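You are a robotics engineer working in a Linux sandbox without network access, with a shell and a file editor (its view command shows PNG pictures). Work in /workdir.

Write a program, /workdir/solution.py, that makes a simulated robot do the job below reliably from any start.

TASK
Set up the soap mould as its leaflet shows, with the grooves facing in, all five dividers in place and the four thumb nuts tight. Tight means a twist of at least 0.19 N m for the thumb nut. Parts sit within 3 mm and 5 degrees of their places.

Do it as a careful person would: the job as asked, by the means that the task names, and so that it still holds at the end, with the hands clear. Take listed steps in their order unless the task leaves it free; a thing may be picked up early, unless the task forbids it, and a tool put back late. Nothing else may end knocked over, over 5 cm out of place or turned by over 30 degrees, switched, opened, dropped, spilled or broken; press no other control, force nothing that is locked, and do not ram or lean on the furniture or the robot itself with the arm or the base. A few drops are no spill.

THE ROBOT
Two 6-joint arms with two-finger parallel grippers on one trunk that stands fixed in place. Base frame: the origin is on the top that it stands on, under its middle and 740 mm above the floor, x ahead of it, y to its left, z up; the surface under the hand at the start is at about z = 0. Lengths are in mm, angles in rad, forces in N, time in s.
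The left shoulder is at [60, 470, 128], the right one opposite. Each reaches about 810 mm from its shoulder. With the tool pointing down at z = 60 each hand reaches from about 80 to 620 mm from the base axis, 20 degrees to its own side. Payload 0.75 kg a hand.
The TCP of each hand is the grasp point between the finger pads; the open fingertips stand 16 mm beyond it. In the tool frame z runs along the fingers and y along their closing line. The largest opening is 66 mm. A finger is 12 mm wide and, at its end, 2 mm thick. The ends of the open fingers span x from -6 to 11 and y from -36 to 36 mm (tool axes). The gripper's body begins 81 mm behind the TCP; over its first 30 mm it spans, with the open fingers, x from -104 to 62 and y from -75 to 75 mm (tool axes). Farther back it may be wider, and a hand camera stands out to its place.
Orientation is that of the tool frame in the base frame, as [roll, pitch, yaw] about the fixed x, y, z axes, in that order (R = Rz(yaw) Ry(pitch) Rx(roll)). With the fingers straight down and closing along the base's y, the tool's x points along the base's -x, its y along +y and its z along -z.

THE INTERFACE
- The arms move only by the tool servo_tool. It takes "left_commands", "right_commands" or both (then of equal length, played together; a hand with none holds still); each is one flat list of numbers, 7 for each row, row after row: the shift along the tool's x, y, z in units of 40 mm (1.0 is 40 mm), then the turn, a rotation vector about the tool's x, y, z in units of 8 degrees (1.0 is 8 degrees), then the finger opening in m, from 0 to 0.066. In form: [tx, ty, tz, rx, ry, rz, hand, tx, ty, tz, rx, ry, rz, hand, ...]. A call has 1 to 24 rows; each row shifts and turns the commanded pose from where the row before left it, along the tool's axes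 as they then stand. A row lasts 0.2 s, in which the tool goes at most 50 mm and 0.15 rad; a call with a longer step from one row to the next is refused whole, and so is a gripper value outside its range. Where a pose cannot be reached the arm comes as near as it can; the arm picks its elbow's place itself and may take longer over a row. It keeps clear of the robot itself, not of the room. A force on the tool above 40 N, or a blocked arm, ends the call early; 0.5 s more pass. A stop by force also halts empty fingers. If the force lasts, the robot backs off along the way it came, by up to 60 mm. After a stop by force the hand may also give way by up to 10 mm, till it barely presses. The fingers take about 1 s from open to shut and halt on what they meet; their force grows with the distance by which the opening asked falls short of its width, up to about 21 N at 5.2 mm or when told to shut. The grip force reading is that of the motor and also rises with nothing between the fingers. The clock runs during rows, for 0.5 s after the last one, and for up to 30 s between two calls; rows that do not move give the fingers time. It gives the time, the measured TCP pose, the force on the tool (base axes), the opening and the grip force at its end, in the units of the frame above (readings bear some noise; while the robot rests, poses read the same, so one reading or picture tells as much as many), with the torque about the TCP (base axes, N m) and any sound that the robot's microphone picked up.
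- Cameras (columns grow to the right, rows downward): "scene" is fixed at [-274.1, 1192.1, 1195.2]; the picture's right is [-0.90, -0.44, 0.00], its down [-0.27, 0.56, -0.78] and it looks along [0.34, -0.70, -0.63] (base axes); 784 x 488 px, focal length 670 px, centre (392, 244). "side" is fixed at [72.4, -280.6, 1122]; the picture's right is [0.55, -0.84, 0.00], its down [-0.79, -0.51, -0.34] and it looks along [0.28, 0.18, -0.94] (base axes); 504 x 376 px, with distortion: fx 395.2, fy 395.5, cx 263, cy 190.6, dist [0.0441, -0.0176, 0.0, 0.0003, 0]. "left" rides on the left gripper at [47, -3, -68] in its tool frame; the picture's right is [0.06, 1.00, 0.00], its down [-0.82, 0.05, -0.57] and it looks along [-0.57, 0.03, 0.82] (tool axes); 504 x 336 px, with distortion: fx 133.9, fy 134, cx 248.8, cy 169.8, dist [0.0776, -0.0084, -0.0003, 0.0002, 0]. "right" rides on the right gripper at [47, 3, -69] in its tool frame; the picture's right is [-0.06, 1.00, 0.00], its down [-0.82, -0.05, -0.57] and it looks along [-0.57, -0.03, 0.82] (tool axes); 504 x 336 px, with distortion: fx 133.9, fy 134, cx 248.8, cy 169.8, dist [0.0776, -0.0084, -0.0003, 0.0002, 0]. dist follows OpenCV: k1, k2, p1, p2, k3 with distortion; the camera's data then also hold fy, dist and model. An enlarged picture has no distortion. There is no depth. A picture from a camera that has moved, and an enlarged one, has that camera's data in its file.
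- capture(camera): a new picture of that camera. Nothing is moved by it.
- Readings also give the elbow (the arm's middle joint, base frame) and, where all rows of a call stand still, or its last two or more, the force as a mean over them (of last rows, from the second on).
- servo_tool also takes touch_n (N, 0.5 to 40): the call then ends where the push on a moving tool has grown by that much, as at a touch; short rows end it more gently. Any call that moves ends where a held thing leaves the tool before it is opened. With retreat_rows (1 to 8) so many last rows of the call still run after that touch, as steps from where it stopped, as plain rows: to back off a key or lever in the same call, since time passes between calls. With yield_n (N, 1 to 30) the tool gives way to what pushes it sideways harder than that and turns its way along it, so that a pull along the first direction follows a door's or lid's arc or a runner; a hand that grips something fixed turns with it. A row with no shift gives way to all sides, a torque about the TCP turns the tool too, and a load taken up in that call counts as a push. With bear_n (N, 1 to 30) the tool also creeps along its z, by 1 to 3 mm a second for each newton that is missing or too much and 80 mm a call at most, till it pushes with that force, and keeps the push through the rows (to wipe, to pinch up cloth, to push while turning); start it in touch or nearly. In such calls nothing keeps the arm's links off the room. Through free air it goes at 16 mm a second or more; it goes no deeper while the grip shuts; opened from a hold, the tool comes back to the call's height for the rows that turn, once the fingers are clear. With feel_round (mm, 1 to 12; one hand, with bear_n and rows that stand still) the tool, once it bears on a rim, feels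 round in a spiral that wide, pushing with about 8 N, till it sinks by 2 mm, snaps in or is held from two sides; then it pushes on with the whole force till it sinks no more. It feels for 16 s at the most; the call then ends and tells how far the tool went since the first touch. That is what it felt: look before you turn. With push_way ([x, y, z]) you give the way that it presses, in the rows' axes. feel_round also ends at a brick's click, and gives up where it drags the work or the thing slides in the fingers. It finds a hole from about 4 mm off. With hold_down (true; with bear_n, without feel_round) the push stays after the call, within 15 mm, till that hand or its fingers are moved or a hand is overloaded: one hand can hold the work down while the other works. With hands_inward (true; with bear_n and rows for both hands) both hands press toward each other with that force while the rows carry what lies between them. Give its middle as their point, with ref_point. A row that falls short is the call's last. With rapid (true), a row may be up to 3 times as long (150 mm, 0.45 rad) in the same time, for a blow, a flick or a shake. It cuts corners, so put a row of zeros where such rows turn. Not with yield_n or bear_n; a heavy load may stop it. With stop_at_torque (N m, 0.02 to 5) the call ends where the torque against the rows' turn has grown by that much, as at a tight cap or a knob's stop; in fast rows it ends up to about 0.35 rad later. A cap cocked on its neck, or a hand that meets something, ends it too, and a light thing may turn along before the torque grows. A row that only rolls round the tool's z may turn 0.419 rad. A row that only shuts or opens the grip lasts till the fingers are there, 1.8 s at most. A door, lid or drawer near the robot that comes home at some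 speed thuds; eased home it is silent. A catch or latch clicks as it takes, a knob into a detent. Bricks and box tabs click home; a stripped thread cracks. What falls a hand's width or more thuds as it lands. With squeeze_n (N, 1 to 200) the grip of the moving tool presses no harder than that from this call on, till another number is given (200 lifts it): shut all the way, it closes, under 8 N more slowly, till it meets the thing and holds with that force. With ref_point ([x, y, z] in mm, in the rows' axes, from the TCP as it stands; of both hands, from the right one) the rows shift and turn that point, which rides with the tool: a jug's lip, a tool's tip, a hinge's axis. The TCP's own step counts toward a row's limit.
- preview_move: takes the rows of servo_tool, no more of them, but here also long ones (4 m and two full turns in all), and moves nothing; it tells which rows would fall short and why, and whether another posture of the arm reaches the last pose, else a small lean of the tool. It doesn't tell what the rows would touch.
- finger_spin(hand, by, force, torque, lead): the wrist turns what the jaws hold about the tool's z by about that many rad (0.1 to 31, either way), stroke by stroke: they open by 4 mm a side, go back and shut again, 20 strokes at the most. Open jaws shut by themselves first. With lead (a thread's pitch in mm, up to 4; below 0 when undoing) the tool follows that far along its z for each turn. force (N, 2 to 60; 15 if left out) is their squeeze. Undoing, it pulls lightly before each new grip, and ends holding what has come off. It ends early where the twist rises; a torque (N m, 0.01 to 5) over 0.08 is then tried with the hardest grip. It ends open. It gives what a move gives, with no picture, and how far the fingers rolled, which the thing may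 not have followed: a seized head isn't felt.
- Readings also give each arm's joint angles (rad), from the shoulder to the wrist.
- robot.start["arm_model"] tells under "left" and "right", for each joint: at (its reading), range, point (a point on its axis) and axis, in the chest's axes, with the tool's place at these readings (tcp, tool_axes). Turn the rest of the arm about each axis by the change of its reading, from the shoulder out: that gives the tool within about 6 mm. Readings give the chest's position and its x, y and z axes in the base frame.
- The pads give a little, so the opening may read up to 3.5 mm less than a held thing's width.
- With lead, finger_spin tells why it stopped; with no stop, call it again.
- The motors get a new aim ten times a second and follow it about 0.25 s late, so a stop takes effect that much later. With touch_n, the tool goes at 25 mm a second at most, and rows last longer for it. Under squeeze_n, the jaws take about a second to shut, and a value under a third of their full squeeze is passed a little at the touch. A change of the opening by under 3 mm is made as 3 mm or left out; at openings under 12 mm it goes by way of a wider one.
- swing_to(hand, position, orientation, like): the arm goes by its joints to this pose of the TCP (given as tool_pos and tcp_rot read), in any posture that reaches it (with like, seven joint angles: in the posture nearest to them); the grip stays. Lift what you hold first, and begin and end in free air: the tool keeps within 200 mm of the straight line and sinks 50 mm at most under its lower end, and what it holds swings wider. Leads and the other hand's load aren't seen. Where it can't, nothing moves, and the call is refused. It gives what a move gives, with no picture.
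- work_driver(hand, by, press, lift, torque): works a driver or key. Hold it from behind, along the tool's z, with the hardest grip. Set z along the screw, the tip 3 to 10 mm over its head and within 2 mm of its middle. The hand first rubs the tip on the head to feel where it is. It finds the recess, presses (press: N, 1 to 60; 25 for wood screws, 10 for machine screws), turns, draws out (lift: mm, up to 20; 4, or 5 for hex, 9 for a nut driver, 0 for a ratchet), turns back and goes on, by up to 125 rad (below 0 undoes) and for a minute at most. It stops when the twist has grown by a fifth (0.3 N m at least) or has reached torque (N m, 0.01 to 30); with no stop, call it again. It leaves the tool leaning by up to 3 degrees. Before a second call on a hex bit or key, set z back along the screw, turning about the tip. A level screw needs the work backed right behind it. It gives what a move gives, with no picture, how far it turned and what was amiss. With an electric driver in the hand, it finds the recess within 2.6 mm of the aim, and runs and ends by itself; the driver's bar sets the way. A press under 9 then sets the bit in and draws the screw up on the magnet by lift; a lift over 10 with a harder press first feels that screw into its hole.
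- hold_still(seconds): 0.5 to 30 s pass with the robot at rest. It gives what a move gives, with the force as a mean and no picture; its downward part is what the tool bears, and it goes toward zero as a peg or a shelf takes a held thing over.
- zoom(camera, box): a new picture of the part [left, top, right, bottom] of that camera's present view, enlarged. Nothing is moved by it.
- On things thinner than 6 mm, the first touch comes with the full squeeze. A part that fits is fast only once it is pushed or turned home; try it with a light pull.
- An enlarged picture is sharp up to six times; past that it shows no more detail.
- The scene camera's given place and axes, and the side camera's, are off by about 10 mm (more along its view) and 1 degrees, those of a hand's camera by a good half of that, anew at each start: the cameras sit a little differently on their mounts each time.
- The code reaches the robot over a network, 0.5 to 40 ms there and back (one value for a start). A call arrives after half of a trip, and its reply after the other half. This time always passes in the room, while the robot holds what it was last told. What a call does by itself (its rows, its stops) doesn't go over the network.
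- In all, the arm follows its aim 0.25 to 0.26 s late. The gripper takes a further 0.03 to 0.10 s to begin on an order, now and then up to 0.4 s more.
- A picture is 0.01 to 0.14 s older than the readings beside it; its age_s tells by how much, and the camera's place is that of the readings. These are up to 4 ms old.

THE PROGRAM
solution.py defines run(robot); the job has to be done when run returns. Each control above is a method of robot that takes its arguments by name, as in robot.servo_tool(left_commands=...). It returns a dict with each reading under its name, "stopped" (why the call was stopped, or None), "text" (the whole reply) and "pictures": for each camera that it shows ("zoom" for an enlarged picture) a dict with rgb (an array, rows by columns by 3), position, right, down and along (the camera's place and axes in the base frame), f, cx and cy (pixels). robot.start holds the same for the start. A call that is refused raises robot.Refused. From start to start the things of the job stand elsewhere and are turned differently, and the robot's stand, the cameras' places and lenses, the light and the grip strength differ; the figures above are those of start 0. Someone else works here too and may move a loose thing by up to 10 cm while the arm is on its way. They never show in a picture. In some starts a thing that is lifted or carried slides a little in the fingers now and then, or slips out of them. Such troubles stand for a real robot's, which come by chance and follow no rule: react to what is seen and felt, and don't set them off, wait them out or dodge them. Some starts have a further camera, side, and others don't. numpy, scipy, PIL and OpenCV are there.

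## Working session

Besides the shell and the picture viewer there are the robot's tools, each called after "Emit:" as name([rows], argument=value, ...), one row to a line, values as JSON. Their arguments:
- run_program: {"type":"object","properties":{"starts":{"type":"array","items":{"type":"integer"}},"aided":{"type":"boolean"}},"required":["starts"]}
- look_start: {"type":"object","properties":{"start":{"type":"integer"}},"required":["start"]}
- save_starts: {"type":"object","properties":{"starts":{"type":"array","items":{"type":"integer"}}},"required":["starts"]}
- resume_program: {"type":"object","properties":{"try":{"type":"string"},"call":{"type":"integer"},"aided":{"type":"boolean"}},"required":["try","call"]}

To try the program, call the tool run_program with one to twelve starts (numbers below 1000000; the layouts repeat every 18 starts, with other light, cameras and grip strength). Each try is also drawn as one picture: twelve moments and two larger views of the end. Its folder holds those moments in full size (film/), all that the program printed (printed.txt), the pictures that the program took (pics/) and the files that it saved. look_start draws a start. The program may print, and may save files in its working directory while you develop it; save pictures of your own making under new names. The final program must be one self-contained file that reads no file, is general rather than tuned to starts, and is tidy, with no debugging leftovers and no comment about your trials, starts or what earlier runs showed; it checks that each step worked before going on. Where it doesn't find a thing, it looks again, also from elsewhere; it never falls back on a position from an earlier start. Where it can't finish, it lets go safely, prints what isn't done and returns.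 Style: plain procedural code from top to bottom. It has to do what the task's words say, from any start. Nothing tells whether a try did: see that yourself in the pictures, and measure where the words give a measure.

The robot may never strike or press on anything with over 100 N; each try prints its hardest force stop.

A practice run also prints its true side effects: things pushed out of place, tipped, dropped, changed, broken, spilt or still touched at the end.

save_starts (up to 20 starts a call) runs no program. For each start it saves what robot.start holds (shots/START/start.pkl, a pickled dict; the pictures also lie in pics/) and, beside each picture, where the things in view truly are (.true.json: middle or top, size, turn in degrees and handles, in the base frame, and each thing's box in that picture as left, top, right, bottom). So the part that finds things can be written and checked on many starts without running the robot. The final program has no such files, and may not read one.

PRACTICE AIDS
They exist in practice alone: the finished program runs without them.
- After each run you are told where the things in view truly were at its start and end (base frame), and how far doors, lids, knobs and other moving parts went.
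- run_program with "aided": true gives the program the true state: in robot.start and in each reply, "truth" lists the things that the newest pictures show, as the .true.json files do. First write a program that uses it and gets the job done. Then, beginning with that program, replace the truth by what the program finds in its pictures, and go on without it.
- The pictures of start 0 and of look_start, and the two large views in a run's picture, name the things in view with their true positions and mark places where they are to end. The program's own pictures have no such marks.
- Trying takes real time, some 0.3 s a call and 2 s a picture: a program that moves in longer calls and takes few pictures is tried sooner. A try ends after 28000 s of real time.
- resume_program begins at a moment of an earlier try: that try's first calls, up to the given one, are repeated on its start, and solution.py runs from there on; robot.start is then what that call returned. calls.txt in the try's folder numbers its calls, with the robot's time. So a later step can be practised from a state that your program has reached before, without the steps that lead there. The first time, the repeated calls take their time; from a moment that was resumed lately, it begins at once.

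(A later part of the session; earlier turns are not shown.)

```bash
cd /workdir && cat src/f_find.py src/g_plan.py
```

```text
# ---------------------------------------------------------------- finding things

CELL = 2.0                                 # mm for each pixel of a plan view
FOUND = {**dict.fromkeys(JOB, 0.22), "long wall": 0.19, "short wall": 0.19, "nut": 0.17}   # the least match of a part
TABLE = np.array([-260, 420, -620, 620])   # the area that is searched: x from, to, y from, to


def height_map(things, area):
    """The height of these things above the table, as a plan view."""
    heights, tops = np.zeros((int((area[3] - area[2]) / CELL), int((area[1] - area[0]) / CELL)), np.float32), []
    for thing in things:
        tops += [apply(world(thing.frame), list(product(*box.T))) for box in BOXES[thing.kind]]
    for corners in sorted(tops, key=lambda corners: corners[:, 2].max()):
        hull = cv2.convexHull(((corners[:, :2] - area[::2]) / CELL).astype(np.int32))
        cv2.fillConvexPoly(heights, hull, float(corners[:, 2].max()))
    return heights


def plan_view(views, colour, area, z, blockers):
    """The area as the views show it from above at height z: that colour's share, edges by doubled angle, brightness."""
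    x, y = np.meshgrid(np.arange(area[0], area[1], CELL), np.arange(area[2], area[3], CELL))
    grid = np.stack([x, y, z + 0 * x], -1)
    total = np.zeros((*x.shape, 5), np.float32)
    for view in views:
        uv = project(view, grid)
        inside = ((uv > 2) & (uv < view.size - 3)).all(-1)
        clear = inside[::4, ::4].copy()
        if clear.any():
            clear[clear] = ~hidden(view, grid[::4, ::4][clear], blockers)
            weight = inside * cv2.resize(cv2.erode(clear.astype(np.float32), None), x.shape[::-1])
            weight /= 1 + (norm(grid - world(view.frame)[:3, 3]) / view.f / CELL) ** 2
            rgb = sample(view.rgb, uv)
            gx, gy = (cv2.Sobel(rgb, cv2.CV_32F, *d, scale=1 / 8) for d in ((1, 0), (0, 1)))
            xx, yy, xy = (gx * gx).sum(-1), (gy * gy).sum(-1), (gx * gy).sum(-1)
            scale = weight / (xx + yy + (0.015 * rgb.sum(-1) + 2) ** 2)
            total += np.stack([weight * looks_like(rgb, colour), scale * (xx - yy), scale * 2 * xy,
                               weight * rgb.mean(-1), weight], -1)
    return total[..., :4] / (total[..., 4:] + 0.1)


def peaks(score, yaws, area, count, length, width):
    """The best places (score, x, y, yaw), each blanking a strip of this size around it."""
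    found, score = [], score.copy()
    for _ in range(count):
        row, column = np.unravel_index(score.argmax(), score.shape)
        found.append((score[row, column], area[0] + CELL * column, area[2] + CELL * row, yaws[row, column]))
        strip = cv2.boxPoints(((float(column), float(row)), (length / CELL, width / CELL), float(yaws[row, column])))
        cv2.fillConvexPoly(score, strip.round().astype(np.int32), 0)
    return found


def find_discs(plan, area, count):
    """The likeliest places of a nut in a plan view: dark spots with a brighter surround."""
    light = cv2.blur(plan[..., 3], (3, 3))
    ring = [np.roll(light, (round(10 * np.sin(a)), round(10 * np.cos(a))), (0, 1)) for a in np.arange(12) * np.pi / 6]
    contrast = np.percentile(ring, 30, axis=0) / (cv2.GaussianBlur(plan[..., 3], (0, 0), 2.5) + 15)
    score = np.maximum(np.log(contrast + 1e-3), 0) * cv2.GaussianBlur(plan[..., 0], (0, 0), 2.5)
    return peaks(score, 0 * score, area, count, 30, 30)


def find_rectangles(plan, area, length, width, count, apart):
    """The likeliest places of a top face of this size in a plan view."""
    size, side = np.array(plan.shape[1::-1]), int(np.hypot(*plan.shape[:2]))
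    long, wide = int(length / CELL / 2), max(round(width / CELL / 2), 1)
    best, yaws = np.zeros(plan.shape[:2], np.float32), np.zeros(plan.shape[:2])
    for yaw in np.arange(0, 180, 2.5):
        warp = cv2.getRotationMatrix2D(tuple(size / 2), yaw, 1)
        warp[:, 2] += (side - size) / 2
        colour, cos2, sin2, _ = cv2.split(cv2.warpAffine(plan, warp, (side, side)))
        edge = cos2 * np.float32(np.cos(2 * yaw * DEG)) + sin2 * np.float32(np.sin(2 * yaw * DEG))
        sides = cv2.blur(cv2.dilate(np.maximum(-edge, 0), np.ones((3, 1))), (2 * long + 1, 1))
        ends = cv2.blur(cv2.dilate(np.maximum(edge, 0), np.ones((1, 3))), (1, 2 * wide + 1)) + 0.1
        score = cv2.blur(colour, (2 * long - 1, 2 * wide - 1)) ** 2
        score *= np.sqrt(abs(np.roll(sides, wide, 0) * np.roll(sides, -wide, 0)))
        score *= np.sqrt(np.sqrt(np.roll(ends, long, 1) * np.roll(ends, -long, 1)))
        score = cv2.warpAffine(score, warp, tuple(size), flags=cv2.WARP_INVERSE_MAP | cv2.INTER_LINEAR)
        yaws[score > best], best = yaw, np.maximum(best, score)
    return peaks(best, yaws, area, count, *apart)


def sight_base():
    """Guesses (match, pose) at the base from the hands' cameras, where they now are."""
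    views, area, guesses = [pinned([snap(arm.camera)])[0] for arm in cell.arms], (0, 700, -600, 600), []
    for plan in [plan_view([view], "white", area, PLATE_TOP, []) for view in views]:
        for _, x, y, yaw in find_rectangles(plan, area, 268, 190, 3, (22, 22)):
            base = new_thing("base", level(x, y, 0, yaw - 90))
            believe(base.frame, base.frame.T, (15, 15, 0.1), (0.01, 0.01, 3))
            free = [believe(view.frame, view.frame.mean, 10, 3) for view in views]
            fit(views, [base], free + [base.frame], [base], 80, 4)
            guesses.append((borne_out([base]), base.frame.T))
            print("base", round(_, 2), x, y, yaw, round(base.match, 2), base.shown, to_vec(base.frame.T) / U)  #D
    return guesses


def find_base():
    """The base's pose, looked for from other places too while there is doubt; or None."""
    guesses = sight_base()
    for x, y, z in ((260, 130, 260), (200, 300, 280), (380, 200, 240)):
        if all(match < 0.28 for match, _ in guesses):
            for arm in cell.arms:
                travel(arm, hand_pose(x, np.sign(arm.shoulder[1]) * y, z, 0))
            guesses += sight_base()
    match, place = max(guesses, key=lambda guess: guess[0])
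    return place if match > 0.2 else None


def settle_on_base(place):
    """Fit the base and the fixed cameras to each other, and move everything into the base's frame.

    As the arms may hide the base, the cameras look both before and after they are parked.
    """
    whole, near = [], []
    for _ in range(2):
        whole += [snap(camera) for camera in cell.cameras]
        near += [snap_across(camera, place[:3, 3] + 50 * Z, 380) for camera in cell.cameras]
        for arm in cell.arms:
            park(arm)
    base = new_thing("base", place)
    free = [believe(camera.frame, camera.frame.T, 12, 1) for camera in cell.cameras]
    fit(whole, [base], free + [believe(base.frame, place, (12, 12, 0.1), (0.01, 0.01, 2))], [base], 80)
    print("mould", round(base.match, 2), base.shown, to_vec(base.frame.T) / U)  #D
    back = inv(base.frame.T)
    for arm in cell.arms:
        arm.root = back @ arm.root
    note_reading(cell.reading)
    # The mat lies under the base and the leaflet leans behind it; the fit below finds just where.
    cell.base, cell.mat = new_thing("base", np.eye(4)), new_thing("mat", level(72, 0, 0))
    leaflet = new_thing("leaflet", pose((339, 0, 136), turn(31 * DEG * Y) @ turn(90 * DEG * Z)))
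    cell.things = [cell.base, cell.mat, leaflet]
    free = [believe(frame, back @ frame.T, 8, 0.5) for frame in free]
    free += [believe(cell.mat.frame, cell.mat.frame.T, (15, 15, 0.3), (0.01, 0.01, 2)),
             believe(leaflet.frame, leaflet.frame.T, 5, 1.5)]
    fit(whole + near, cell.things, free, cell.things, 8, 4)
    show("mould", None, near + whole, cell.things)  #D
    cell.cameras = [camera for camera in cell.cameras if adopt(camera, near)]


def expect_part(part, mm, degrees):
    believe(part.frame, part.frame.T, mm, degrees)
    if part.kind == "nut":
        part.frame.cov[5] = part.frame.cov[:, 5] = 1e-8 * np.eye(6)[5]


def best_views(views, T, count):
    """The views that show this place in most detail."""
    def detail(view):
        uv = project(view, T[:3, 3])
        shown = (uv > 0).all() and (uv < view.size).all() and not hidden(view, T[None, :3, 3], [])[0]
        return shown * view.f / norm(T[:3, 3] - world(view.frame)[:3, 3])
    return [view for view in sorted(views, key=detail, reverse=True)[:count] if detail(view) > 0]


def try_pose(views, kind, T, mm, degrees, tries, blockers, loose=()):
    """A part fitted to the views from this pose on; the loose frames give way during the fit."""
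    part = new_thing(kind, T)
    expect_part(part, mm, degrees)
    fit(best_views(views, T, 7), [part], [part.frame, *loose], blockers + [part], tries)
    for frame in loose:
        frame.T = frame.mean
    part.match *= ramp(part.shown, 15, 40)
    return part


def grooves_right(views, kind, T, blockers):
    """The pose of a wall, turned so that its grooves are on the side where the views show them."""
    top, vote = HALF[kind][2], 0
    spots = [((8, z), Y) for z in np.linspace(5 - top, top - 5, 4)] + [((5.5, top), Z), ((5.5, -top), -Z)] * 2
    grooves = LONG_GROOVES if kind == "long wall" else SHORT_GROOVES
    for view, side in product(best_views(views, T, 7), (1, -1)):
        S = T @ level(0, 0, 0, 90 - 90 * side)
        eye = apply(inv(S), world(view.frame)[:3, 3])
        rows = [[(g + x, *at) for x in (0, -9, 9)]
                for g in grooves for at, face in spots if unit(eye - (g, *at)) @ face > 0.3]
        if rows:
            points = apply(S, rows)
            uv = project(view, points)
            clear = ((uv > 1) & (uv < view.size - 2)).all(-1)
            clear &= ~hidden(view, points.reshape(-1, 3), blockers).reshape(-1, 3)
            rgb = sample(view.rgb, uv)[clear.all(1)]
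            contrast = norm(rgb[:, :1] - rgb[:, 1:]).min(1) / (norm(rgb).max(1) + 10)
            vote += side * (np.minimum(contrast, 0.4) - 0.12).sum()
    print("      grooves", round(vote, 2))  #D
    return T if vote >= 0 else T @ level(0, 0, 0, 180)


def best_nut_turn(views, nut, loose=()):
    """The fit, from among all ways that a nut can lie, that explains the most edges."""
    leans = [(0, 0), (0, 180), *product(range(0, 360, 45), (45, 90, 135))]
    poses = [nut.frame.T] + [level(*nut.frame.T[:3, 3], yaw) @ pose(R=turn(lean * DEG * Y)) for yaw, lean in leans]
    for mm, degrees in ((3.5, 14), (1.5, 6)):
        guesses = [try_pose(views, "nut", T, mm, degrees, 8, others(nut), loose) for T in poses]
        guesses.sort(key=lambda guess: (0.12 - guess.match) * guess.shown)
        poses = [guess.frame.T for guess in guesses[:10]]
    rival = [t for t in guesses if t.frame.T[:3, 2] @ poses[0][:3, 2] < 0.9][:1]  #D
    print("      nut turns", [(round(tilt(t.frame.T) / DEG), round(float(t.match), 2), round((t.match - 0.12) * t.shown)) for t in guesses[:1] + rival])  #D
    return guesses[0]


def best_turn(views, part):
    """The best fit among the ways that the part could be turned in its place.

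    One that stands is seldom overturned; one that slopes may lie farther along its length than it seemed.
    """
    if part.kind == "nut":
        return best_nut_turn(views, part)
    T, blockers = part.frame.T, others(part)
    turns, flipped = [T], T @ pose(R=turn(np.pi * X))
    if "wall" in part.kind:
        turns = [grooves_right(views, part.kind, P, blockers) for P in (T, flipped)]
    elif "divider" in part.kind and tilt(T) > 0.5:
        turns.append(flipped)
    if abs(T[2, 0]) > 0.07 and part.match > FOUND[part.kind]:
        turns += [turns[0] @ pose(shift * X) for shift in range(-40, 41, 10) if shift]
    guesses = [try_pose(views, part.kind, P, 2.5, 2, 6, blockers) for P in turns]
    guesses[0].match += 0.07 * (abs(T[2, 2]) > 0.9)
    print("      turns", [round(float(t.match), 2) for t in guesses])  #D
    best = max(guesses, key=lambda guess: guess.match)
    return try_pose(views, part.kind, best.frame.T, 1.5, 1, 4, blockers)


def likely_poses(views, kind, area, ground, lying, count):
    """Poses at which the plan view hints at a part of this kind, standing or lying on the ground."""
    rest = pose(R=turn(lying * 90 * DEG * X))
    length, width, height = abs(rest[:3, :3] @ HALF[kind]) * 2
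    top = {"lid": 16, "nut": 11}.get(kind, height)
    plan = plan_view(views, SHAPES[kind][0].colour, area, ground + top, cell.things)
    if kind == "nut":
        found = find_discs(plan * (ground < 95)[..., None], area, count)
    else:
        found = find_rectangles(plan, area, length - 20 * (kind == "long wall"), width, count, (length, 22))
    return [level(x, y, ground[int((y - area[2]) / CELL), int((x - area[0]) / CELL)] + height / 2, yaw) @ rest
            for score, x, y, yaw in found if score > found[0][0] / 6]


def stands_free(part):
    """Whether the part keeps out of the things that are already known."""
    core = np.c_[apply(part.frame.T, BULK[part.kind][:, :3] * 0.8), np.zeros(len(BULK[part.kind]))]
    spine = np.c_[apply(part.frame.T, np.linspace(-X, X, 21) * (HALF[part.kind][0] - 10)), np.zeros(21)]
    return clearance(core, cell.things) > -2.5 and clearance(spine, [t for t in cell.things if t.kind == part.kind]) > 1


def loose_parts(kinds):
    return [thing for thing in cell.things if thing.kind in kinds and not thing.place]


def missing(kind):
    return len(JOB[kind]) - sum(thing.kind == kind for thing in cell.things)


def open_numbers(kind):
    taken = {thing.place.number for thing in cell.things if thing.kind == kind and thing.place}
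    return set(range(len(JOB[kind]))) - taken


def find_in_mould(views, kind):
    """Add the missing parts of this kind that sit in their places, or on the ledges above them."""
    for number in open_numbers(kind) if missing(kind) else ():
        goal = cell.base.frame.T @ JOB[kind][number]
        guesses = [try_pose(views, kind, shifted(goal, height * Z), (1.5, 1.5, 3), 2, 8, cell.things)
                  for height in [0] + LEDGES[kind]]
        part = max(guesses, key=lambda guess: guess.match)
        print("  in mould", kind, number, [round(t.match, 2) for t in guesses], (part.frame.T[:3, 3] - goal[:3, 3]).round(1))  #D
        if missing(kind) and part.match > FOUND[kind] + 0.05 and stands_free(part):
            cell.things.append(best_turn(views, part))


def guess_parts(views, kind, area, lying, propped):
    """Parts of this kind, roughly fitted wherever the plan view hints at one."""
    if not missing(kind) or (lying and kind in ("lid", "nut")):
        return []
    ground = height_map([thing for thing in cell.things if propped or thing.kind in ("mat", "base")], area)
    ground = cv2.morphologyEx(ground, cv2.MORPH_OPEN, np.ones((5, 5)))
    if kind == "lid" or (propped and kind != "nut"):
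        ground = cv2.dilate(ground, np.ones((41, 41)))
    degrees = (15, 15, 3) if lying or propped else (3, 3, 2)
    guesses = [try_pose(views, kind, T, (5, 5, 6), degrees, 24, cell.things)
               for T in likely_poses(views, kind, area, ground, lying, missing(kind) + 3)]
    return [guess for guess in guesses if guess.match > 0.1]


def find_parts(views, area):
    """Add the missing parts that these views show to the known things; long and short walls compete."""
    for lying, propped in ((0, 0), (1, 0), (1, 1), (0, 1)):
        for kinds in (["lid"], ["long divider"], ["short divider"], ["bar"], ["long wall", "short wall"], ["nut"]):
            guesses = [guess for kind in kinds for guess in guess_parts(views, kind, area, lying, propped)]
            if len(kinds) > 1:
                guesses = [best_turn(views, guess) for guess in guesses]
                print("  walls", [(g.kind[0], *g.frame.T[:3, 3].round().tolist(), round(float(g.match), 2)) for g in guesses])  #D
            for part in sorted(guesses, key=lambda guess: -guess.match):
                if missing(part.kind) and (part.kind == "nut" or stands_free(part)):
                    first = part.match  #D
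                    part = best_turn(views, part)
                    print("  find", part.kind, lying, propped, part.frame.T[:3, 3].round(), round(first, 2), round(part.match, 2), part.shown)  #D
                    if part.match > FOUND[part.kind] and stands_free(part):
                        cell.things.append(part)


def look_around(kind=None):
    """Find where the base and all loose parts now are; those of this kind may be in the mould."""
    for arm in cell.arms:
        park(arm)
    views = overview()
    if cell.surveys:
        fit(views, landmarks() + [cell.mat], [expect_base(6)] + expect_cameras(), cell.things, 40)
    for arm in cell.arms:
        views += survey(arm)
    cell.surveys += 1
    dump(views, kind)  #D
    for part in loose_parts(JOB):
        guess = try_pose(views, part.kind, part.frame.T, 1.5, 1.5, 4, others(part))
        if guess.match < FOUND[part.kind] or gap(guess.frame.T, part.frame.T)[0] > 4:
            print("  gone", part.kind, part.frame.T[:3, 3], guess.match)  #D
            cell.things = others(part)
    if kind:
        find_in_mould(views, kind)
    find_parts(views, TABLE)
    compare(views, kind)  #D


# ---------------------------------------------------------------- planning
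# A part gets to its goal in legs. Each leg is one arm with one grip, and ends at the goal,
# on a free spot where the part can stand, or in the air where the other hand takes it.

HOVER = 45


def new_grip(T, width, cost, final):
    return Record(T=T @ pose(-PAD), width=width, cost=cost, final=final)


def slab_grips(kind, offsets, depth):
    grips = []
    for side_up, x, facing, lean in product((0, 90, 180, 270), offsets, (0, 180), range(-48, 49, 8)):
        wide, deep = HALF[kind][1:] if side_up % 180 == 0 else HALF[kind][:0:-1]
        z = max(deep - depth, 4 - deep + 5 * abs(np.sin(lean * DEG)))
        T = pose(R=turn(side_up * DEG * X)) @ hand_pose(x, 0, z, facing, lean)
        grips.append(new_grip(T, 2 * wide, (lean / 50) ** 2 + (x / 40) ** 2, side_up == 0))
    return grips


GRIPS = {"long wall": slab_grips("long wall", (-27, -14, 14, 27), 12),
         "short wall": slab_grips("short wall", (-38, -9, 0, 9, 38), 12),
         "long divider": slab_grips("long divider", (-30, -14, 14, 30), 8),
         "short divider": slab_grips("short divider", (-40, -8, 0, 8, 40), 7),
         "bar": slab_grips("bar", (-25, 0, 25), 7),
         "lid": [new_grip(hand_pose(0, 0, 15, facing, lean), 28.6, (lean / 25) ** 2, True)
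                 for facing, lean in product(range(0, 360, 15), range(-32, 33, 8))],
         "nut": [new_grip(hand_pose(0, 0, 1.5 - 2 * (lean == 0), facing, lean) @ pose((lean == 0) * X), 25.2,
                          abs(lean) / 150, lean == 0)
                 for facing, lean in product(range(0, 360, 15), range(-180, 180, 12))]}


def new_place(T, use, cost, number=None):
    return Record(frame=new_frame(T, cell.base.frame if use == "goal" else None), use=use, cost=cost, number=number)


def free_spots(part):
    """Places where the part could stand clear of everything else."""
    heights, margin = height_map(others(part), TABLE), np.ones((13, 13), np.uint8)
    firm = height_map([thing for thing in others(part) if thing.kind in ("mat", "base", "lid")], TABLE)
    free = (cv2.dilate(heights, margin) - cv2.erode(firm, margin) < 0.5) & (heights < LID_TOP + 4)
    rests = [(np.eye(4), 3)] + [(pose(R=turn(lean * DEG * Y)), 5) for lean in (90, 180) if part.kind == "nut"]
    spots = []
    for (rest, cost), x, y, yaw in product(rests, range(-140, 200, 35), range(-175, 246, 35), range(0, 360, 45)):
        points = apply(level(x, y, 0, yaw) @ rest, BULK[part.kind][:, :3])
        column, row = ((points[:, :2] - TABLE[::2]) / CELL).astype(int).T
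        if (points[:, :2] > (-165, -195)).all() and free[row, column].all() and np.ptp(heights[row, column]) < 0.5:
            T = level(x, y, heights[row[0], column[0]] - points[:, 2].min(), yaw) @ rest
            spots.append(new_place(T, "rest", cost + np.hypot(x, y) / 400))
    return sorted(spots, key=lambda spot: norm(spot.frame.T[:2, 3]))[:120 * len(rests) + 120]


def meeting_points():
    middle = sum(shoulder_of(arm) for arm in cell.arms) / 2
    return [new_place(level(-40, middle[1], 150, yaw) @ pose(R=turn(side_up * DEG * X)), "air", 7)
            for yaw, side_up in product(range(0, 360, 45), range(0, 360, 45))]


def open_goals(kind):
    """The places that are still empty. Where a rod is at the end of the reach, its nut goes on leaning a little."""
    goals = []
    for number in open_numbers(kind):
        T = JOB[kind][number]
        if kind == "nut":
            wrist = T[:3, 3] + (HAND + 35) * Z
            home = min((apply(inv(cell.base.frame.T), shoulder_of(arm)) - wrist for arm in cell.arms), key=norm)
            T = turned(T, np.clip((norm(home) - 595) / HAND, 0, 0.08) * unit(np.cross(Z, home)), T[:3, 3])
        spins = {"nut": range(0, 360, 30), "long wall": [0], "short wall": [0]}.get(kind, (0, 180))
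        goals += [new_place(T @ level(0, 0, 0, spin), "goal", 0, number) for spin in spins]
    return goals


def way_is_clear(part, place):
    """Whether no other loose part lies in this place or above it."""
    spine = apply(world(place.frame), np.linspace(-X, X, 21) * HALF[part.kind][0])
    balls = np.array([(x, y, z + height, 3) for x, y, z in spine for height in range(0, LEDGES[part.kind][0], 8)])
    return clearance(balls, [other for other in loose_parts(JOB) if other is not part]) > 0


def strain(arm, tools):
    """How awkward each of these tool poses is for the arm; infinite where it is out of reach."""
    span = norm(wrist_of(tools) - shoulder_of(arm))
    cost, near = np.full(span.shape, np.inf), (span < 602) & (span > 220) & (tools[..., 2, 2] < -0.55)
    if near.any():
        q = joints_for(arm, tools[near])
        slack = np.minimum(q - JOINT_LOW, JOINT_HIGH - q).min(-1)
        cost[near] = np.where(slack < 0, np.inf, ramp(slack, 0.25, 0) ** 2 + 3 * ramp(span[near], 560, 602) ** 3)
    return cost + (1 + tools[..., 2, 2])


def leg_costs(part, grips, place):
    """For each arm and grip, the cost of having the part at this place; poses that failed before cost more."""
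    tools = world(place.frame) @ np.array([grip.T for grip in grips])
    raised = tools.copy()
    raised[:, 2, 3] += {"goal": LEDGES[part.kind][0] + 8, "air": 0}.get(place.use, HOVER)
    cost = np.array([grip.cost / 4 if place.use != "goal" else grip.cost if grip.final else np.inf for grip in grips])
    for T in cell.failed:
        cost += 1.2 * ((norm(tools[:, :3, 3] - T[:3, 3]) < 12) & (tools[:, :3, 0] @ T[:3, 0] > 0.95))
    return [cost + strain(arm, np.array([tools, raised])).max(0) for arm in cell.arms]


def approach_opening(grip):
    return min(grip.width + 14, 66)


def crowding(arm, part, grip, place):
    """The cost of how near the hand comes to other things when it has the part at this place."""
    T = world(place.frame) @ grip.T
    balls = np.vstack([moved_balls(T, hand_balls(approach_opening(grip))), link_balls(arm, T)[:6]])
    if min(clearance(balls + (0, 0, height, 0), others(part)) for height in (1, 24)) < 0:
        return np.inf
    balls[:, 3] = np.minimum(1.4 * balls[:, 3], balls[:, 3] + 5)
    least = min(clearance(balls + (0, 0, height, 0), others(part)) for height in (6, 24))
    return 2 * ramp(least, 6, 0) ** 2 + 8 * ramp(least, 1, -3)


def hands_apart(giver, taker):
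    return ball_gap(*(moved_balls(grip.T, hand_balls(approach_opening(grip))) for grip in (giver, taker))) > 14


def plan_legs(part, holder=None):
    """The cost of bringing the part to an open goal, and the cheapest legs (arm, grip, place).

    A part that an arm holds already begins with that arm and the grip that it has.
    """
    grips = ([holder.grip] if holder else []) + GRIPS[part.kind]
    places = [new_place(world(part.frame), "start", np.inf)]
    places += [goal for goal in open_goals(part.kind) if way_is_clear(part, goal)]
    if "divider" not in part.kind:
        places += free_spots(part)
    if part.kind not in ("lid", "nut"):
        places += meeting_points()
    use, toll = np.array([place.use for place in places]), np.array([place.cost for place in places])
    cost, checked = np.stack([leg_costs(part, grips, place) for place in places], -1), set()
    if holder:
        first = int(holder is cell.arms[1])
        cost[:, :, 0], cost[first, 0, 0], checked = np.inf, 0, {(first, 0, 0)}
    for _ in range(1500):
        ahead = np.where(use == "goal", 0, np.inf) * np.ones((2, 1))
        for _ in range(4):
            leaving = cost + (ahead + toll)[:, None]
            taking = cost + leaving.min(2, keepdims=True)
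            best = taking.min(1)
            ahead = np.where(use == "goal", 0, np.where(use == "air", best[::-1], best.min(0)))
        if not np.isfinite(ahead[0, 0]):
            break
        legs, steps, at, sound = [], [], 0, True
        while use[at] != "goal" and sound:
            a = 1 - a if use[at] == "air" else best[:, at].argmin()
            g = taking[a, :, at].argmin()
            if use[at] == "air" and not hands_apart(legs[-1][1], grips[g]):
                cost[a, g, at], sound = np.inf, False
            steps += [(a, g, at), (a, g, leaving[a, g].argmin())]
            at = steps[-1][2]
            legs.append((cell.arms[a], grips[g], places[at]))
        fresh = set(steps) - checked
        for a, g, p in fresh:
            cost[a, g, p] += crowding(cell.arms[a], part, grips[g], places[p])
        checked |= fresh
        if sound and not fresh:
            return ahead[0, 0], legs
    return np.inf, []
```

```bash
cd /workdir && cat src/h_hand.py
```

```text
# ---------------------------------------------------------------- taking

def close_views(arm, part, all_round=True):
    T, reach = world(part.frame), HALF[part.kind][0]
    views = [snap(arm.camera), snap(arm.camera, T[:3, 3], 2.5)]
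    if all_round and part.kind == "nut":
        views.append(snap_across(arm.camera, T[:3, 3], 50))
    elif all_round:
        ends = apply(T, [(-reach, 0, 0), (reach, 0, 0)])
        views.append(snap(arm.camera, ends[np.argmin(ends @ arm.frame.T[:3, 0])], 3))
    return views + [snap_across(camera, T[:3, 3], 2 * reach + 70) for camera in cell.cameras if all_round]


def inspect(arm, part, views, mm, degrees):
    """Fit a part, the base and the hand to these views, widely if need be; tells whether the part was there."""
    marks, slopes, guesses = [thing for thing in landmarks() if thing is not part], expect_tool(arm), []
    free = [arm.frame, part.frame, cell.base.frame] + expect_cameras()
    part_seen = base_seen = True
    for tries in (16, 64):
        expect_part(part, *(np.multiply(spread, 1 if part_seen else 4) for spread in (mm, degrees)))
        expect_base(0.5 if base_seen else 3)
        fit(views, [part, cell.mat] + marks, free, cell.things, tries)
        show("inspect" + "P" * (not part_seen) + "B" * (not base_seen), arm, views, [part, cell.mat] + marks, part)  #D
        match, found = borne_out([part]), [(frame.T, frame.spread) for frame in free]
        guesses.append((match + borne_out(marks) - 0.03 * len(guesses), match, found))
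        for frame in free:
            frame.T = frame.mean
        part_seen, base_seen = match > 0.27, borne_out(marks) > 0.25 or sum(mark.shown for mark in marks) < 300
        if part_seen and base_seen:
            break
    _, match, found = max(guesses, key=lambda guess: guess[0])
    if match < (0.11 if part is arm.load and gripping(arm, arm.grip.width) else FOUND[part.kind] - 0.03):
        return False
    for frame, (T, spread) in zip(free, found):
        frame.T, frame.spread = T, spread
    learn(arm, slopes)
    return True


def hang(part, frame):
    """Let the part ride on another frame, or on none."""
    part.frame.T, part.frame.parent = inv(world(frame)) @ world(part.frame), frame


def forget(part):
    """Drop what is known of a part, so that it is looked for anew."""
    print("   LOST", part.kind)  #D
    print(f"A {part.kind} is not where it should be; looking for it again.")
    cell.things = others(part)
    for arm in cell.arms:
        if arm.load is part:
            arm.load = None
    return False


def avoid(T):
    """Have later plans shun a tool pose at which something failed."""
    cell.failed.append(T)
    return False


def examine(nut):
    """Look at a nut from two sides and from above, to tell which way up it lies."""
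    middle, views, sides = nut.frame.T[:3, 3], [], []
    arm = nearest_arm(middle)
    park(other_arm(arm))
    set_opening(arm, 66)
    for back, height in ((120, 45), (120, 45), (0, 58)):
        tools = np.array([level(*middle, facing) @ hand_pose(-back, 0, height, 0, lean)
                          for facing in range(0, 360, 15) for lean in (0, 15, 30)])
        cost = strain(arm, tools) + sum((tools[:, :3, 1] @ side) ** 2 * back / 40 for side in sides)
        for T in tools[np.argsort(cost)[:np.isfinite(cost).sum()]]:
            sight = np.linspace(middle, apply(T, arm.camera.frame.T[:3, 3]), 30)
            if room_at(arm, T) > 10 and clearance(np.c_[sight, np.zeros(30)], others(nut)) > 3:
                travel(arm, T)
                locate_hand(arm, [snap(arm.camera)], landmarks() + [cell.mat])
                views += pinned([snap_across(arm.camera, middle, 70)])
                sides.append(T[:3, 1])
                break
    found = best_nut_turn(views, nut, [believe(view.frame, view.frame.T, 0.8, 0.02) for view in views])
    nut.frame.T, nut.examined = found.frame.T, True
    show("examine", None, views, [found])  #D
    print("   EXAMINED", len(views), true_of(nut))  #D
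    if found.match < FOUND["nut"] - 0.03:
        forget(nut)


def gripping(arm, width):
    return max(width - 4.5, 0.8) < arm.width < width + 2.5


def close_on(arm, part, grip):
    """Shut the fingers; tells whether they hold something of the right width."""
    set_opening(arm, 0)
    print("   closed", arm.width, cell.reading[arm.name + "_finger_force"])  #D
    if not gripping(arm, grip.width):
        set_opening(arm, approach_opening(grip))
        return False
    hang(part, arm.frame)
    held = part.frame.T
    if part.kind not in ("nut", "lid"):
        held = turned(held, swing(held[:3, :3] @ grip.T[:3, 1], Y), PAD)
    part.frame.T = shifted(held, -apply(held, apply(grip.T, PAD))[1] * Y)
    arm.load, arm.grip = part, Record(**vars(grip))
    return True


def check_load(arm):
    """Look at how the part sits in the fingers; tells whether it was seen there."""
    part = arm.load
    if arm.width < 0.8:
        print(f"A {part.kind} slipped out of the fingers.")
        return forget(part)
    seen = inspect(arm, part, close_views(arm, part), (1.2, 0.6, 2.5), (1.5, 3, 1.2))
    arm.grip.T = inv(part.frame.T)
    return seen


def close_in(arm, part, grip, way):
    """Come to the grip from this side, with a last look on the way; tells whether the part is still there."""
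    arm.opening = approach_opening(grip)
    before = world(part.frame)
    move(arm, shifted(before @ grip.T, 26 * way), 5)
    if not inspect(arm, part, close_views(arm, part, False), 1, 0.5) or gap(before, world(part.frame))[0] > 3.5:
        return False
    target = world(part.frame) @ grip.T
    arrived = all(move(arm, shifted(target, back * way), 5) for back in (14, 0))
    print("   at grip", (to_vec(inv(target) @ arm.frame.T) / U).round(1), true_of(part))  #D
    return arrived


def take(arm, part, grip):
    """Pick the part up from where it rests, unless it turns out to lie otherwise than planned for."""
    before = world(part.frame)
    park(other_arm(arm))
    set_opening(arm, 66)
    if not travel(arm, shifted(before @ grip.T, HOVER * Z)):
        return avoid(before @ grip.T)
    views = close_views(arm, part)
    if not inspect(arm, part, views, 2.5, 1.5):
        return forget(part)
    checked = part if part.examined else best_turn(views, part)
    distance, angle = gap(checked.frame.T, part.frame.T)
    if distance > 6 or angle > 0.15:
        part.frame.T = checked.frame.T
    distance, angle = gap(before, part.frame.T)
    if distance > 8 or angle > 0.3:
        print("   CHANGED", distance, angle, true_of(part))  #D
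        part.examined = False
        return False
    held = close_in(arm, part, grip, Z) and close_on(arm, part, grip)
    rise(arm, HOVER)
    if not held:
        avoid(before @ grip.T)
        return forget(part)
    return True


def hand_over(giver, place, grip):
    """Hold the part out at this place, and take it there with the other hand."""
    part, taker = giver.load, other_arm(giver)
    park(taker)
    if not travel(giver, tool_for(giver, place, 0)):
        return avoid(tool_for(giver, place, 0))
    if not check_load(giver):
        return False
    set_opening(taker, 66)
    target = world(part.frame) @ grip.T
    taken = (travel(taker, target @ pose(-60 * Z)) and inspect(taker, part, close_views(taker, part), 2, 1)
             and close_in(taker, part, grip, -target[:3, 2]) and close_on(taker, part, grip))
    if taken:
        giver.load = None
        set_opening(giver, approach_opening(giver.grip))
    else:
        avoid(world(place.frame) @ grip.T)
    free = giver if taken else taker
    move(free, free.frame.T @ pose(-70 * Z), 6)
    park(free)
    return taken


# ---------------------------------------------------------------- placing

def misfit(part, place):
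    """How far the part's ends are from where they belong in this place: sideways and upward."""
    ends = np.array([(0, 0, -8), (0, 0, 0)] if part.kind == "nut" else [(-1, 0, 0), (1, 0, 0)] * HALF[part.kind])
    if part.kind == "lid":
        ends = ends / 2
    off = apply(world(part.frame), ends) - apply(world(place.frame), ends)
    return norm(off[:, :2]).max(), off[:, 2].max()


def height_over(part, place):
    return world(part.frame)[2, 3] - world(place.frame)[2, 3]


def tool_for(arm, place, height):
    """The tool's pose that puts the held part so high above the place."""
    return shifted(world(place.frame), height * Z) @ inv(arm.load.frame.T)


def line_up(arm, place, height, within):
    """Bring the held part down to this height above the place by looking and correcting; tells whether it got there."""
    if not travel(arm, tool_for(arm, place, height + 14)):
        return arm.width > 0.8 and avoid(tool_for(arm, place, 0))
    for _ in range(4):
        grip = arm.grip.T
        if not check_load(arm) or gap(grip, arm.grip.T)[1] > 0.15:
            return False
        if height_over(arm.load, place) < height + 6:
            print("   line up", *np.round(np.subtract(misfit(arm.load, place), (0, height)), 2), true_of(arm.load))  #D
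            if misfit(arm.load, place)[0] < within:
                break
            move(arm, tool_for(arm, place, height + 12), 5)
        for above in (6, 0):
            move(arm, tool_for(arm, place, height + above), 3)
    return misfit(arm.load, place)[0] < within + 4 or avoid(tool_for(arm, place, 0))


def lower(arm, place, height, step, circling=0):
    """Take the held part straight to this height above the place, circling by the wrist so that it slips past edges."""
    start, path = height_over(arm.load, place), []
    for k, z in enumerate(np.linspace(start, height, int(abs(start - height) / step) + 2)[1:]):
        P = tool_for(arm, place, z)
        sway = P[:3, :2] @ (np.cos(1.25 * k), np.sin(1.25 * k)) / HAND + P[:3, 2] * np.sin(0.77 * k) / 250
        path.append(turned(P, circling * sway, wrist_of(P)))
    drive(arm, path + [tool_for(arm, place, height)])
    print("      lower", round(height, 1), (world(arm.load.frame)[:3, 3] - world(place.frame)[:3, 3] - height * Z).round(1), cell.reading[arm.name + "_wrist_force"])  #D


def pass_ledge(arm, place, ledge):
    """Work the held part down past a ledge, and whatever catches it above that; tells whether both its ends went by."""
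    catch = ledge
    for circling in (1.2, 2, 2.8, 2):
        if abs(height_over(arm.load, place) - catch - 3) > 3 or circling > 1.2:
            lower(arm, place, catch + 3, 2.5, 0.5)
        lower(arm, place, catch - 6, 0.3, circling)
        if not check_load(arm):
            return False
        print("   ledge", ledge, catch, circling, np.round(np.subtract(misfit(arm.load, place), (0, ledge)), 1))  #D
        upper_end, middle = misfit(arm.load, place)[1], height_over(arm.load, place)
        if upper_end < ledge - 2.5:
            return True
        catch = middle if middle > max(ledge + 5, catch - 2.5) else ledge
    return False


def let_go(arm):
    part, arm.load = arm.load, None
    part.examined = False
    hang(part, None)
    set_opening(arm, approach_opening(arm.grip))


def seat(arm, place):
    """Set the held part home; the lid, which nothing guides, is then slid to the middle."""
    lower(arm, place, THREAD * (arm.load.kind == "nut") - 2, 1.5, 0.8)
    for _ in range(4 * (arm.load.kind == "lid")):
        if not check_load(arm) or misfit(arm.load, place)[0] < 1:
            break
        nudge(arm, tool_for(arm, place, 0))


def sits_in(part, place):
    """Whether the part is down in this place; there, rods and grooves hold all but the lid to it."""
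    sideways, upward = misfit(part, place)
    print("   left", round(sideways, 1), round(upward, 1), true_of(part)) if sideways < 20 else 0  #D
    return (sideways < (2.3 if part.kind == "lid" else 6) and upward < {"bar": 8, "nut": 10}.get(part.kind, 3.5)
            and tilt(world(part.frame)) < 0.25)


def count_as_placed(part, place, arm):
    hang(part, cell.base.frame)
    if part.kind != "nut":
        off = np.clip(part.frame.T[:3, 3] - place.frame.T[:3, 3], -1.5, 1.5) * (0.6, 0.6, 0)
        part.frame.T = shifted(place.frame.T, off)
    part.place, part.arm, part.twist = place, arm, 0


def check_placed(arm, part, place):
    """Look from up to two heights whether a part that was let go sits where it should."""
    for height in (HOVER, 30):
        rise(arm, height)
        seen = inspect(arm, part, close_views(arm, part), 1.5, 1)
        if seen and sits_in(part, place):
            return count_as_placed(part, place, arm)
    forget(part)


def insert(arm, place):
    """Put the held part into its place in the mould."""
    part, ledges = arm.load, LEDGES[arm.load.kind]
    park(other_arm(arm))
    if not (line_up(arm, place, ledges[0] + 4, 1.3) and all(pass_ledge(arm, place, ledge) for ledge in ledges)):
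        if arm.load and height_over(part, place) < ledges[0] + 10 and misfit(part, place)[0] < 20:
            avoid(tool_for(arm, place, 0))
            lower(arm, place, ledges[0] + 14, 2, 1)
        return
    seat(arm, place)
    if not arm.load:
        return
    let_go(arm)
    if part.kind == "nut":
        count_as_placed(part, place, arm)
        screw_down(part, [SNUG])
    else:
        check_placed(arm, part, place)


def set_down(arm, place):
    """Stand the held part on a free spot, to take it anew."""
    park(other_arm(arm))
    if line_up(arm, place, 8, 4):
        lower(arm, place, -1.5, 2)
        let_go(arm)
        rise(arm, HOVER)


def put_aside(arm):
    """Lower what the hand holds, as it hangs, onto the mat where there is most room, and let go."""
    part, T = arm.load, arm.frame.T
    lowest = apply(world(part.frame), BULK[part.kind][:, :3])[:, 2].min()
    spots = [pose((x, y, T[2, 3] - lowest + MAT_TOP), T[:3, :3])
             for x in range(-60, 200, 40) for y in range(-380, 381, 40)]
    spots = [P for P in spots if np.isfinite(strain(arm, P[None])[0])] or [T]
    for spot in sorted(spots, key=lambda P: gap(P, T)[0] / 200 - min(room_at(arm, shifted(P, 20 * Z)), 19))[:3]:
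        if travel(arm, shifted(spot, 25 * Z)):
            break
    move(arm, spot, 3)
    let_go(arm)
    rise(arm, HOVER)
    forget(part)


# ---------------------------------------------------------------- the nuts

TIGHT = 0.21    # N m; the 0.19 that is asked for, and a margin for the reading's noise
SNUG = 0.12     # N m; a nut that takes this much is down on its bar
STROKE = 2.7    # how far the wrist turns to either side


def twist(arm):
    """The torque with which the wrist turns the hand clockwise, its own friction included."""
    return -np.dot(cell.reading[arm.name + "_moment"], read_pose(cell.reading, arm.name)[:3, 2])


def nut_grip(nut, offset):
    """The tool's pose along a nut's rod, turned as it is now, with the nut so far along the pads."""
    tool = nut.arm.frame.T
    R = turn(swing(tool[:3, 2], -world(nut.place.frame)[:3, 2])) @ tool[:3, :3]
    return pose(world(nut.frame)[:3, 3], R) @ pose((-offset, 0, -15))


def see_nut(nut, all_round=True):
    """Look at a nut on its rod, expecting it on its bar once it has taken a twist; tells whether it is there."""
    x, y, lowest = nut.place.frame.T[:3, 3]
    nut.frame.T = level(x, y, lowest if nut.twist > SNUG else nut.frame.T[2, 3])
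    return inspect(nut.arm, nut, close_views(nut.arm, nut, all_round), (0.3, 0.3, 1.5), 0.5)


def face_nut(nut, offset):
    """Set the open fingers evenly round a nut on its rod; tells whether the nut is there."""
    if not see_nut(nut, False):
        return False
    arm, T = nut.arm, nut_grip(nut, offset)
    for k in range(5):
        off = apply(inv(T), arm.frame.T[:3, 3])
        if k < 3 and (abs(off[2]) > 2.5 or norm(off[:2]) > 4):
            move(arm, T, 3)
        elif norm(off[:2]) > 0.7:
            nudge(arm, T)
    print("   nut", round(height_over(nut, nut.place), 1), "in hand", apply(inv(arm.frame.T), world(nut.frame)[:3, 3]).round(1), true_of(nut))  #D
    return True


def tighten(nut):
    """Turn a nut on in small steps till the fingers slip on it, and note the twist that it took."""
    arm, idle, twists = nut.arm, [], []
    for _ in range(4):
        roll(arm, 0.03, 0.4)
        idle.append(twist(arm))
    set_opening(arm, 0)
    while len(twists) < 14 and sum(value > 0.15 for value in twists) < 4 and gripping(arm, 25.2):
        roll(arm, 0.035, 0.4)
        twists.append(twist(arm) - np.mean(idle))
    set_opening(arm, 39)
    nut.twist = np.mean(sorted(twists + [0] * 3)[-3:])
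    print("   TWIST", round(nut.twist, 3), np.round(idle, 2), np.round(twists, 2), arm.frame.T[:3, 3])  #D


def screw_down(nut, aims):
    """Run a nut down its rod in long strokes, the last ones slow, and tighten it till it meets one aim after another.

    The open fingers start round the nut.
    """
    arm, seated = nut.arm, nut.twist > SNUG
    for _ in range(14):
        if not seated or arm.q[5] > STROKE - 0.7:
            roll(arm, -STROKE - arm.q[5], 0.4)
        if not face_nut(nut, 3 if seated else 0.5):
            break
        if seated:
            tighten(nut)
            seated = nut.twist > SNUG
            if nut.twist > aims[0]:
                break
            aims = aims[1:] or aims
        else:
            set_opening(arm, 0)
            near = height_over(nut, nut.place) < 2.2
            seated = not roll(arm, 2 * STROKE, 0.12 if near else 0.3, stop_at_torque=0.15 if near else 0.25)
            set_opening(arm, 39)
    rise(arm, HOVER)
    if not see_nut(nut):
        forget(nut)
    elif height_over(nut, nut.place) > 3.5:
        nut.twist = 0
    print("   NUT HEIGHT", round(height_over(nut, nut.place), 1), true_of(nut))  #D


def go_over(nut):
    """Come back to a nut that is on its rod, and tighten it."""
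    arm = nut.arm
    park(other_arm(arm))
    set_opening(arm, 39)
    tools = np.array([world(nut.place.frame) @ hand_pose(0, 0, 15, facing) for facing in range(0, 360, 20)])
    T = shifted(tools[np.argmin(abs(joints_for(arm, tools)[:, 5]))], height_over(nut, nut.place) * Z)
    travel(arm, shifted(T, 24 * Z))
    if see_nut(nut):
        for height in (12, 0):
            move(arm, shifted(nut_grip(nut, 3), height * Z), 4)
        screw_down(nut, [TIGHT + 0.06, TIGHT + 0.04, TIGHT + 0.02, TIGHT])
    else:
        forget(nut)
```

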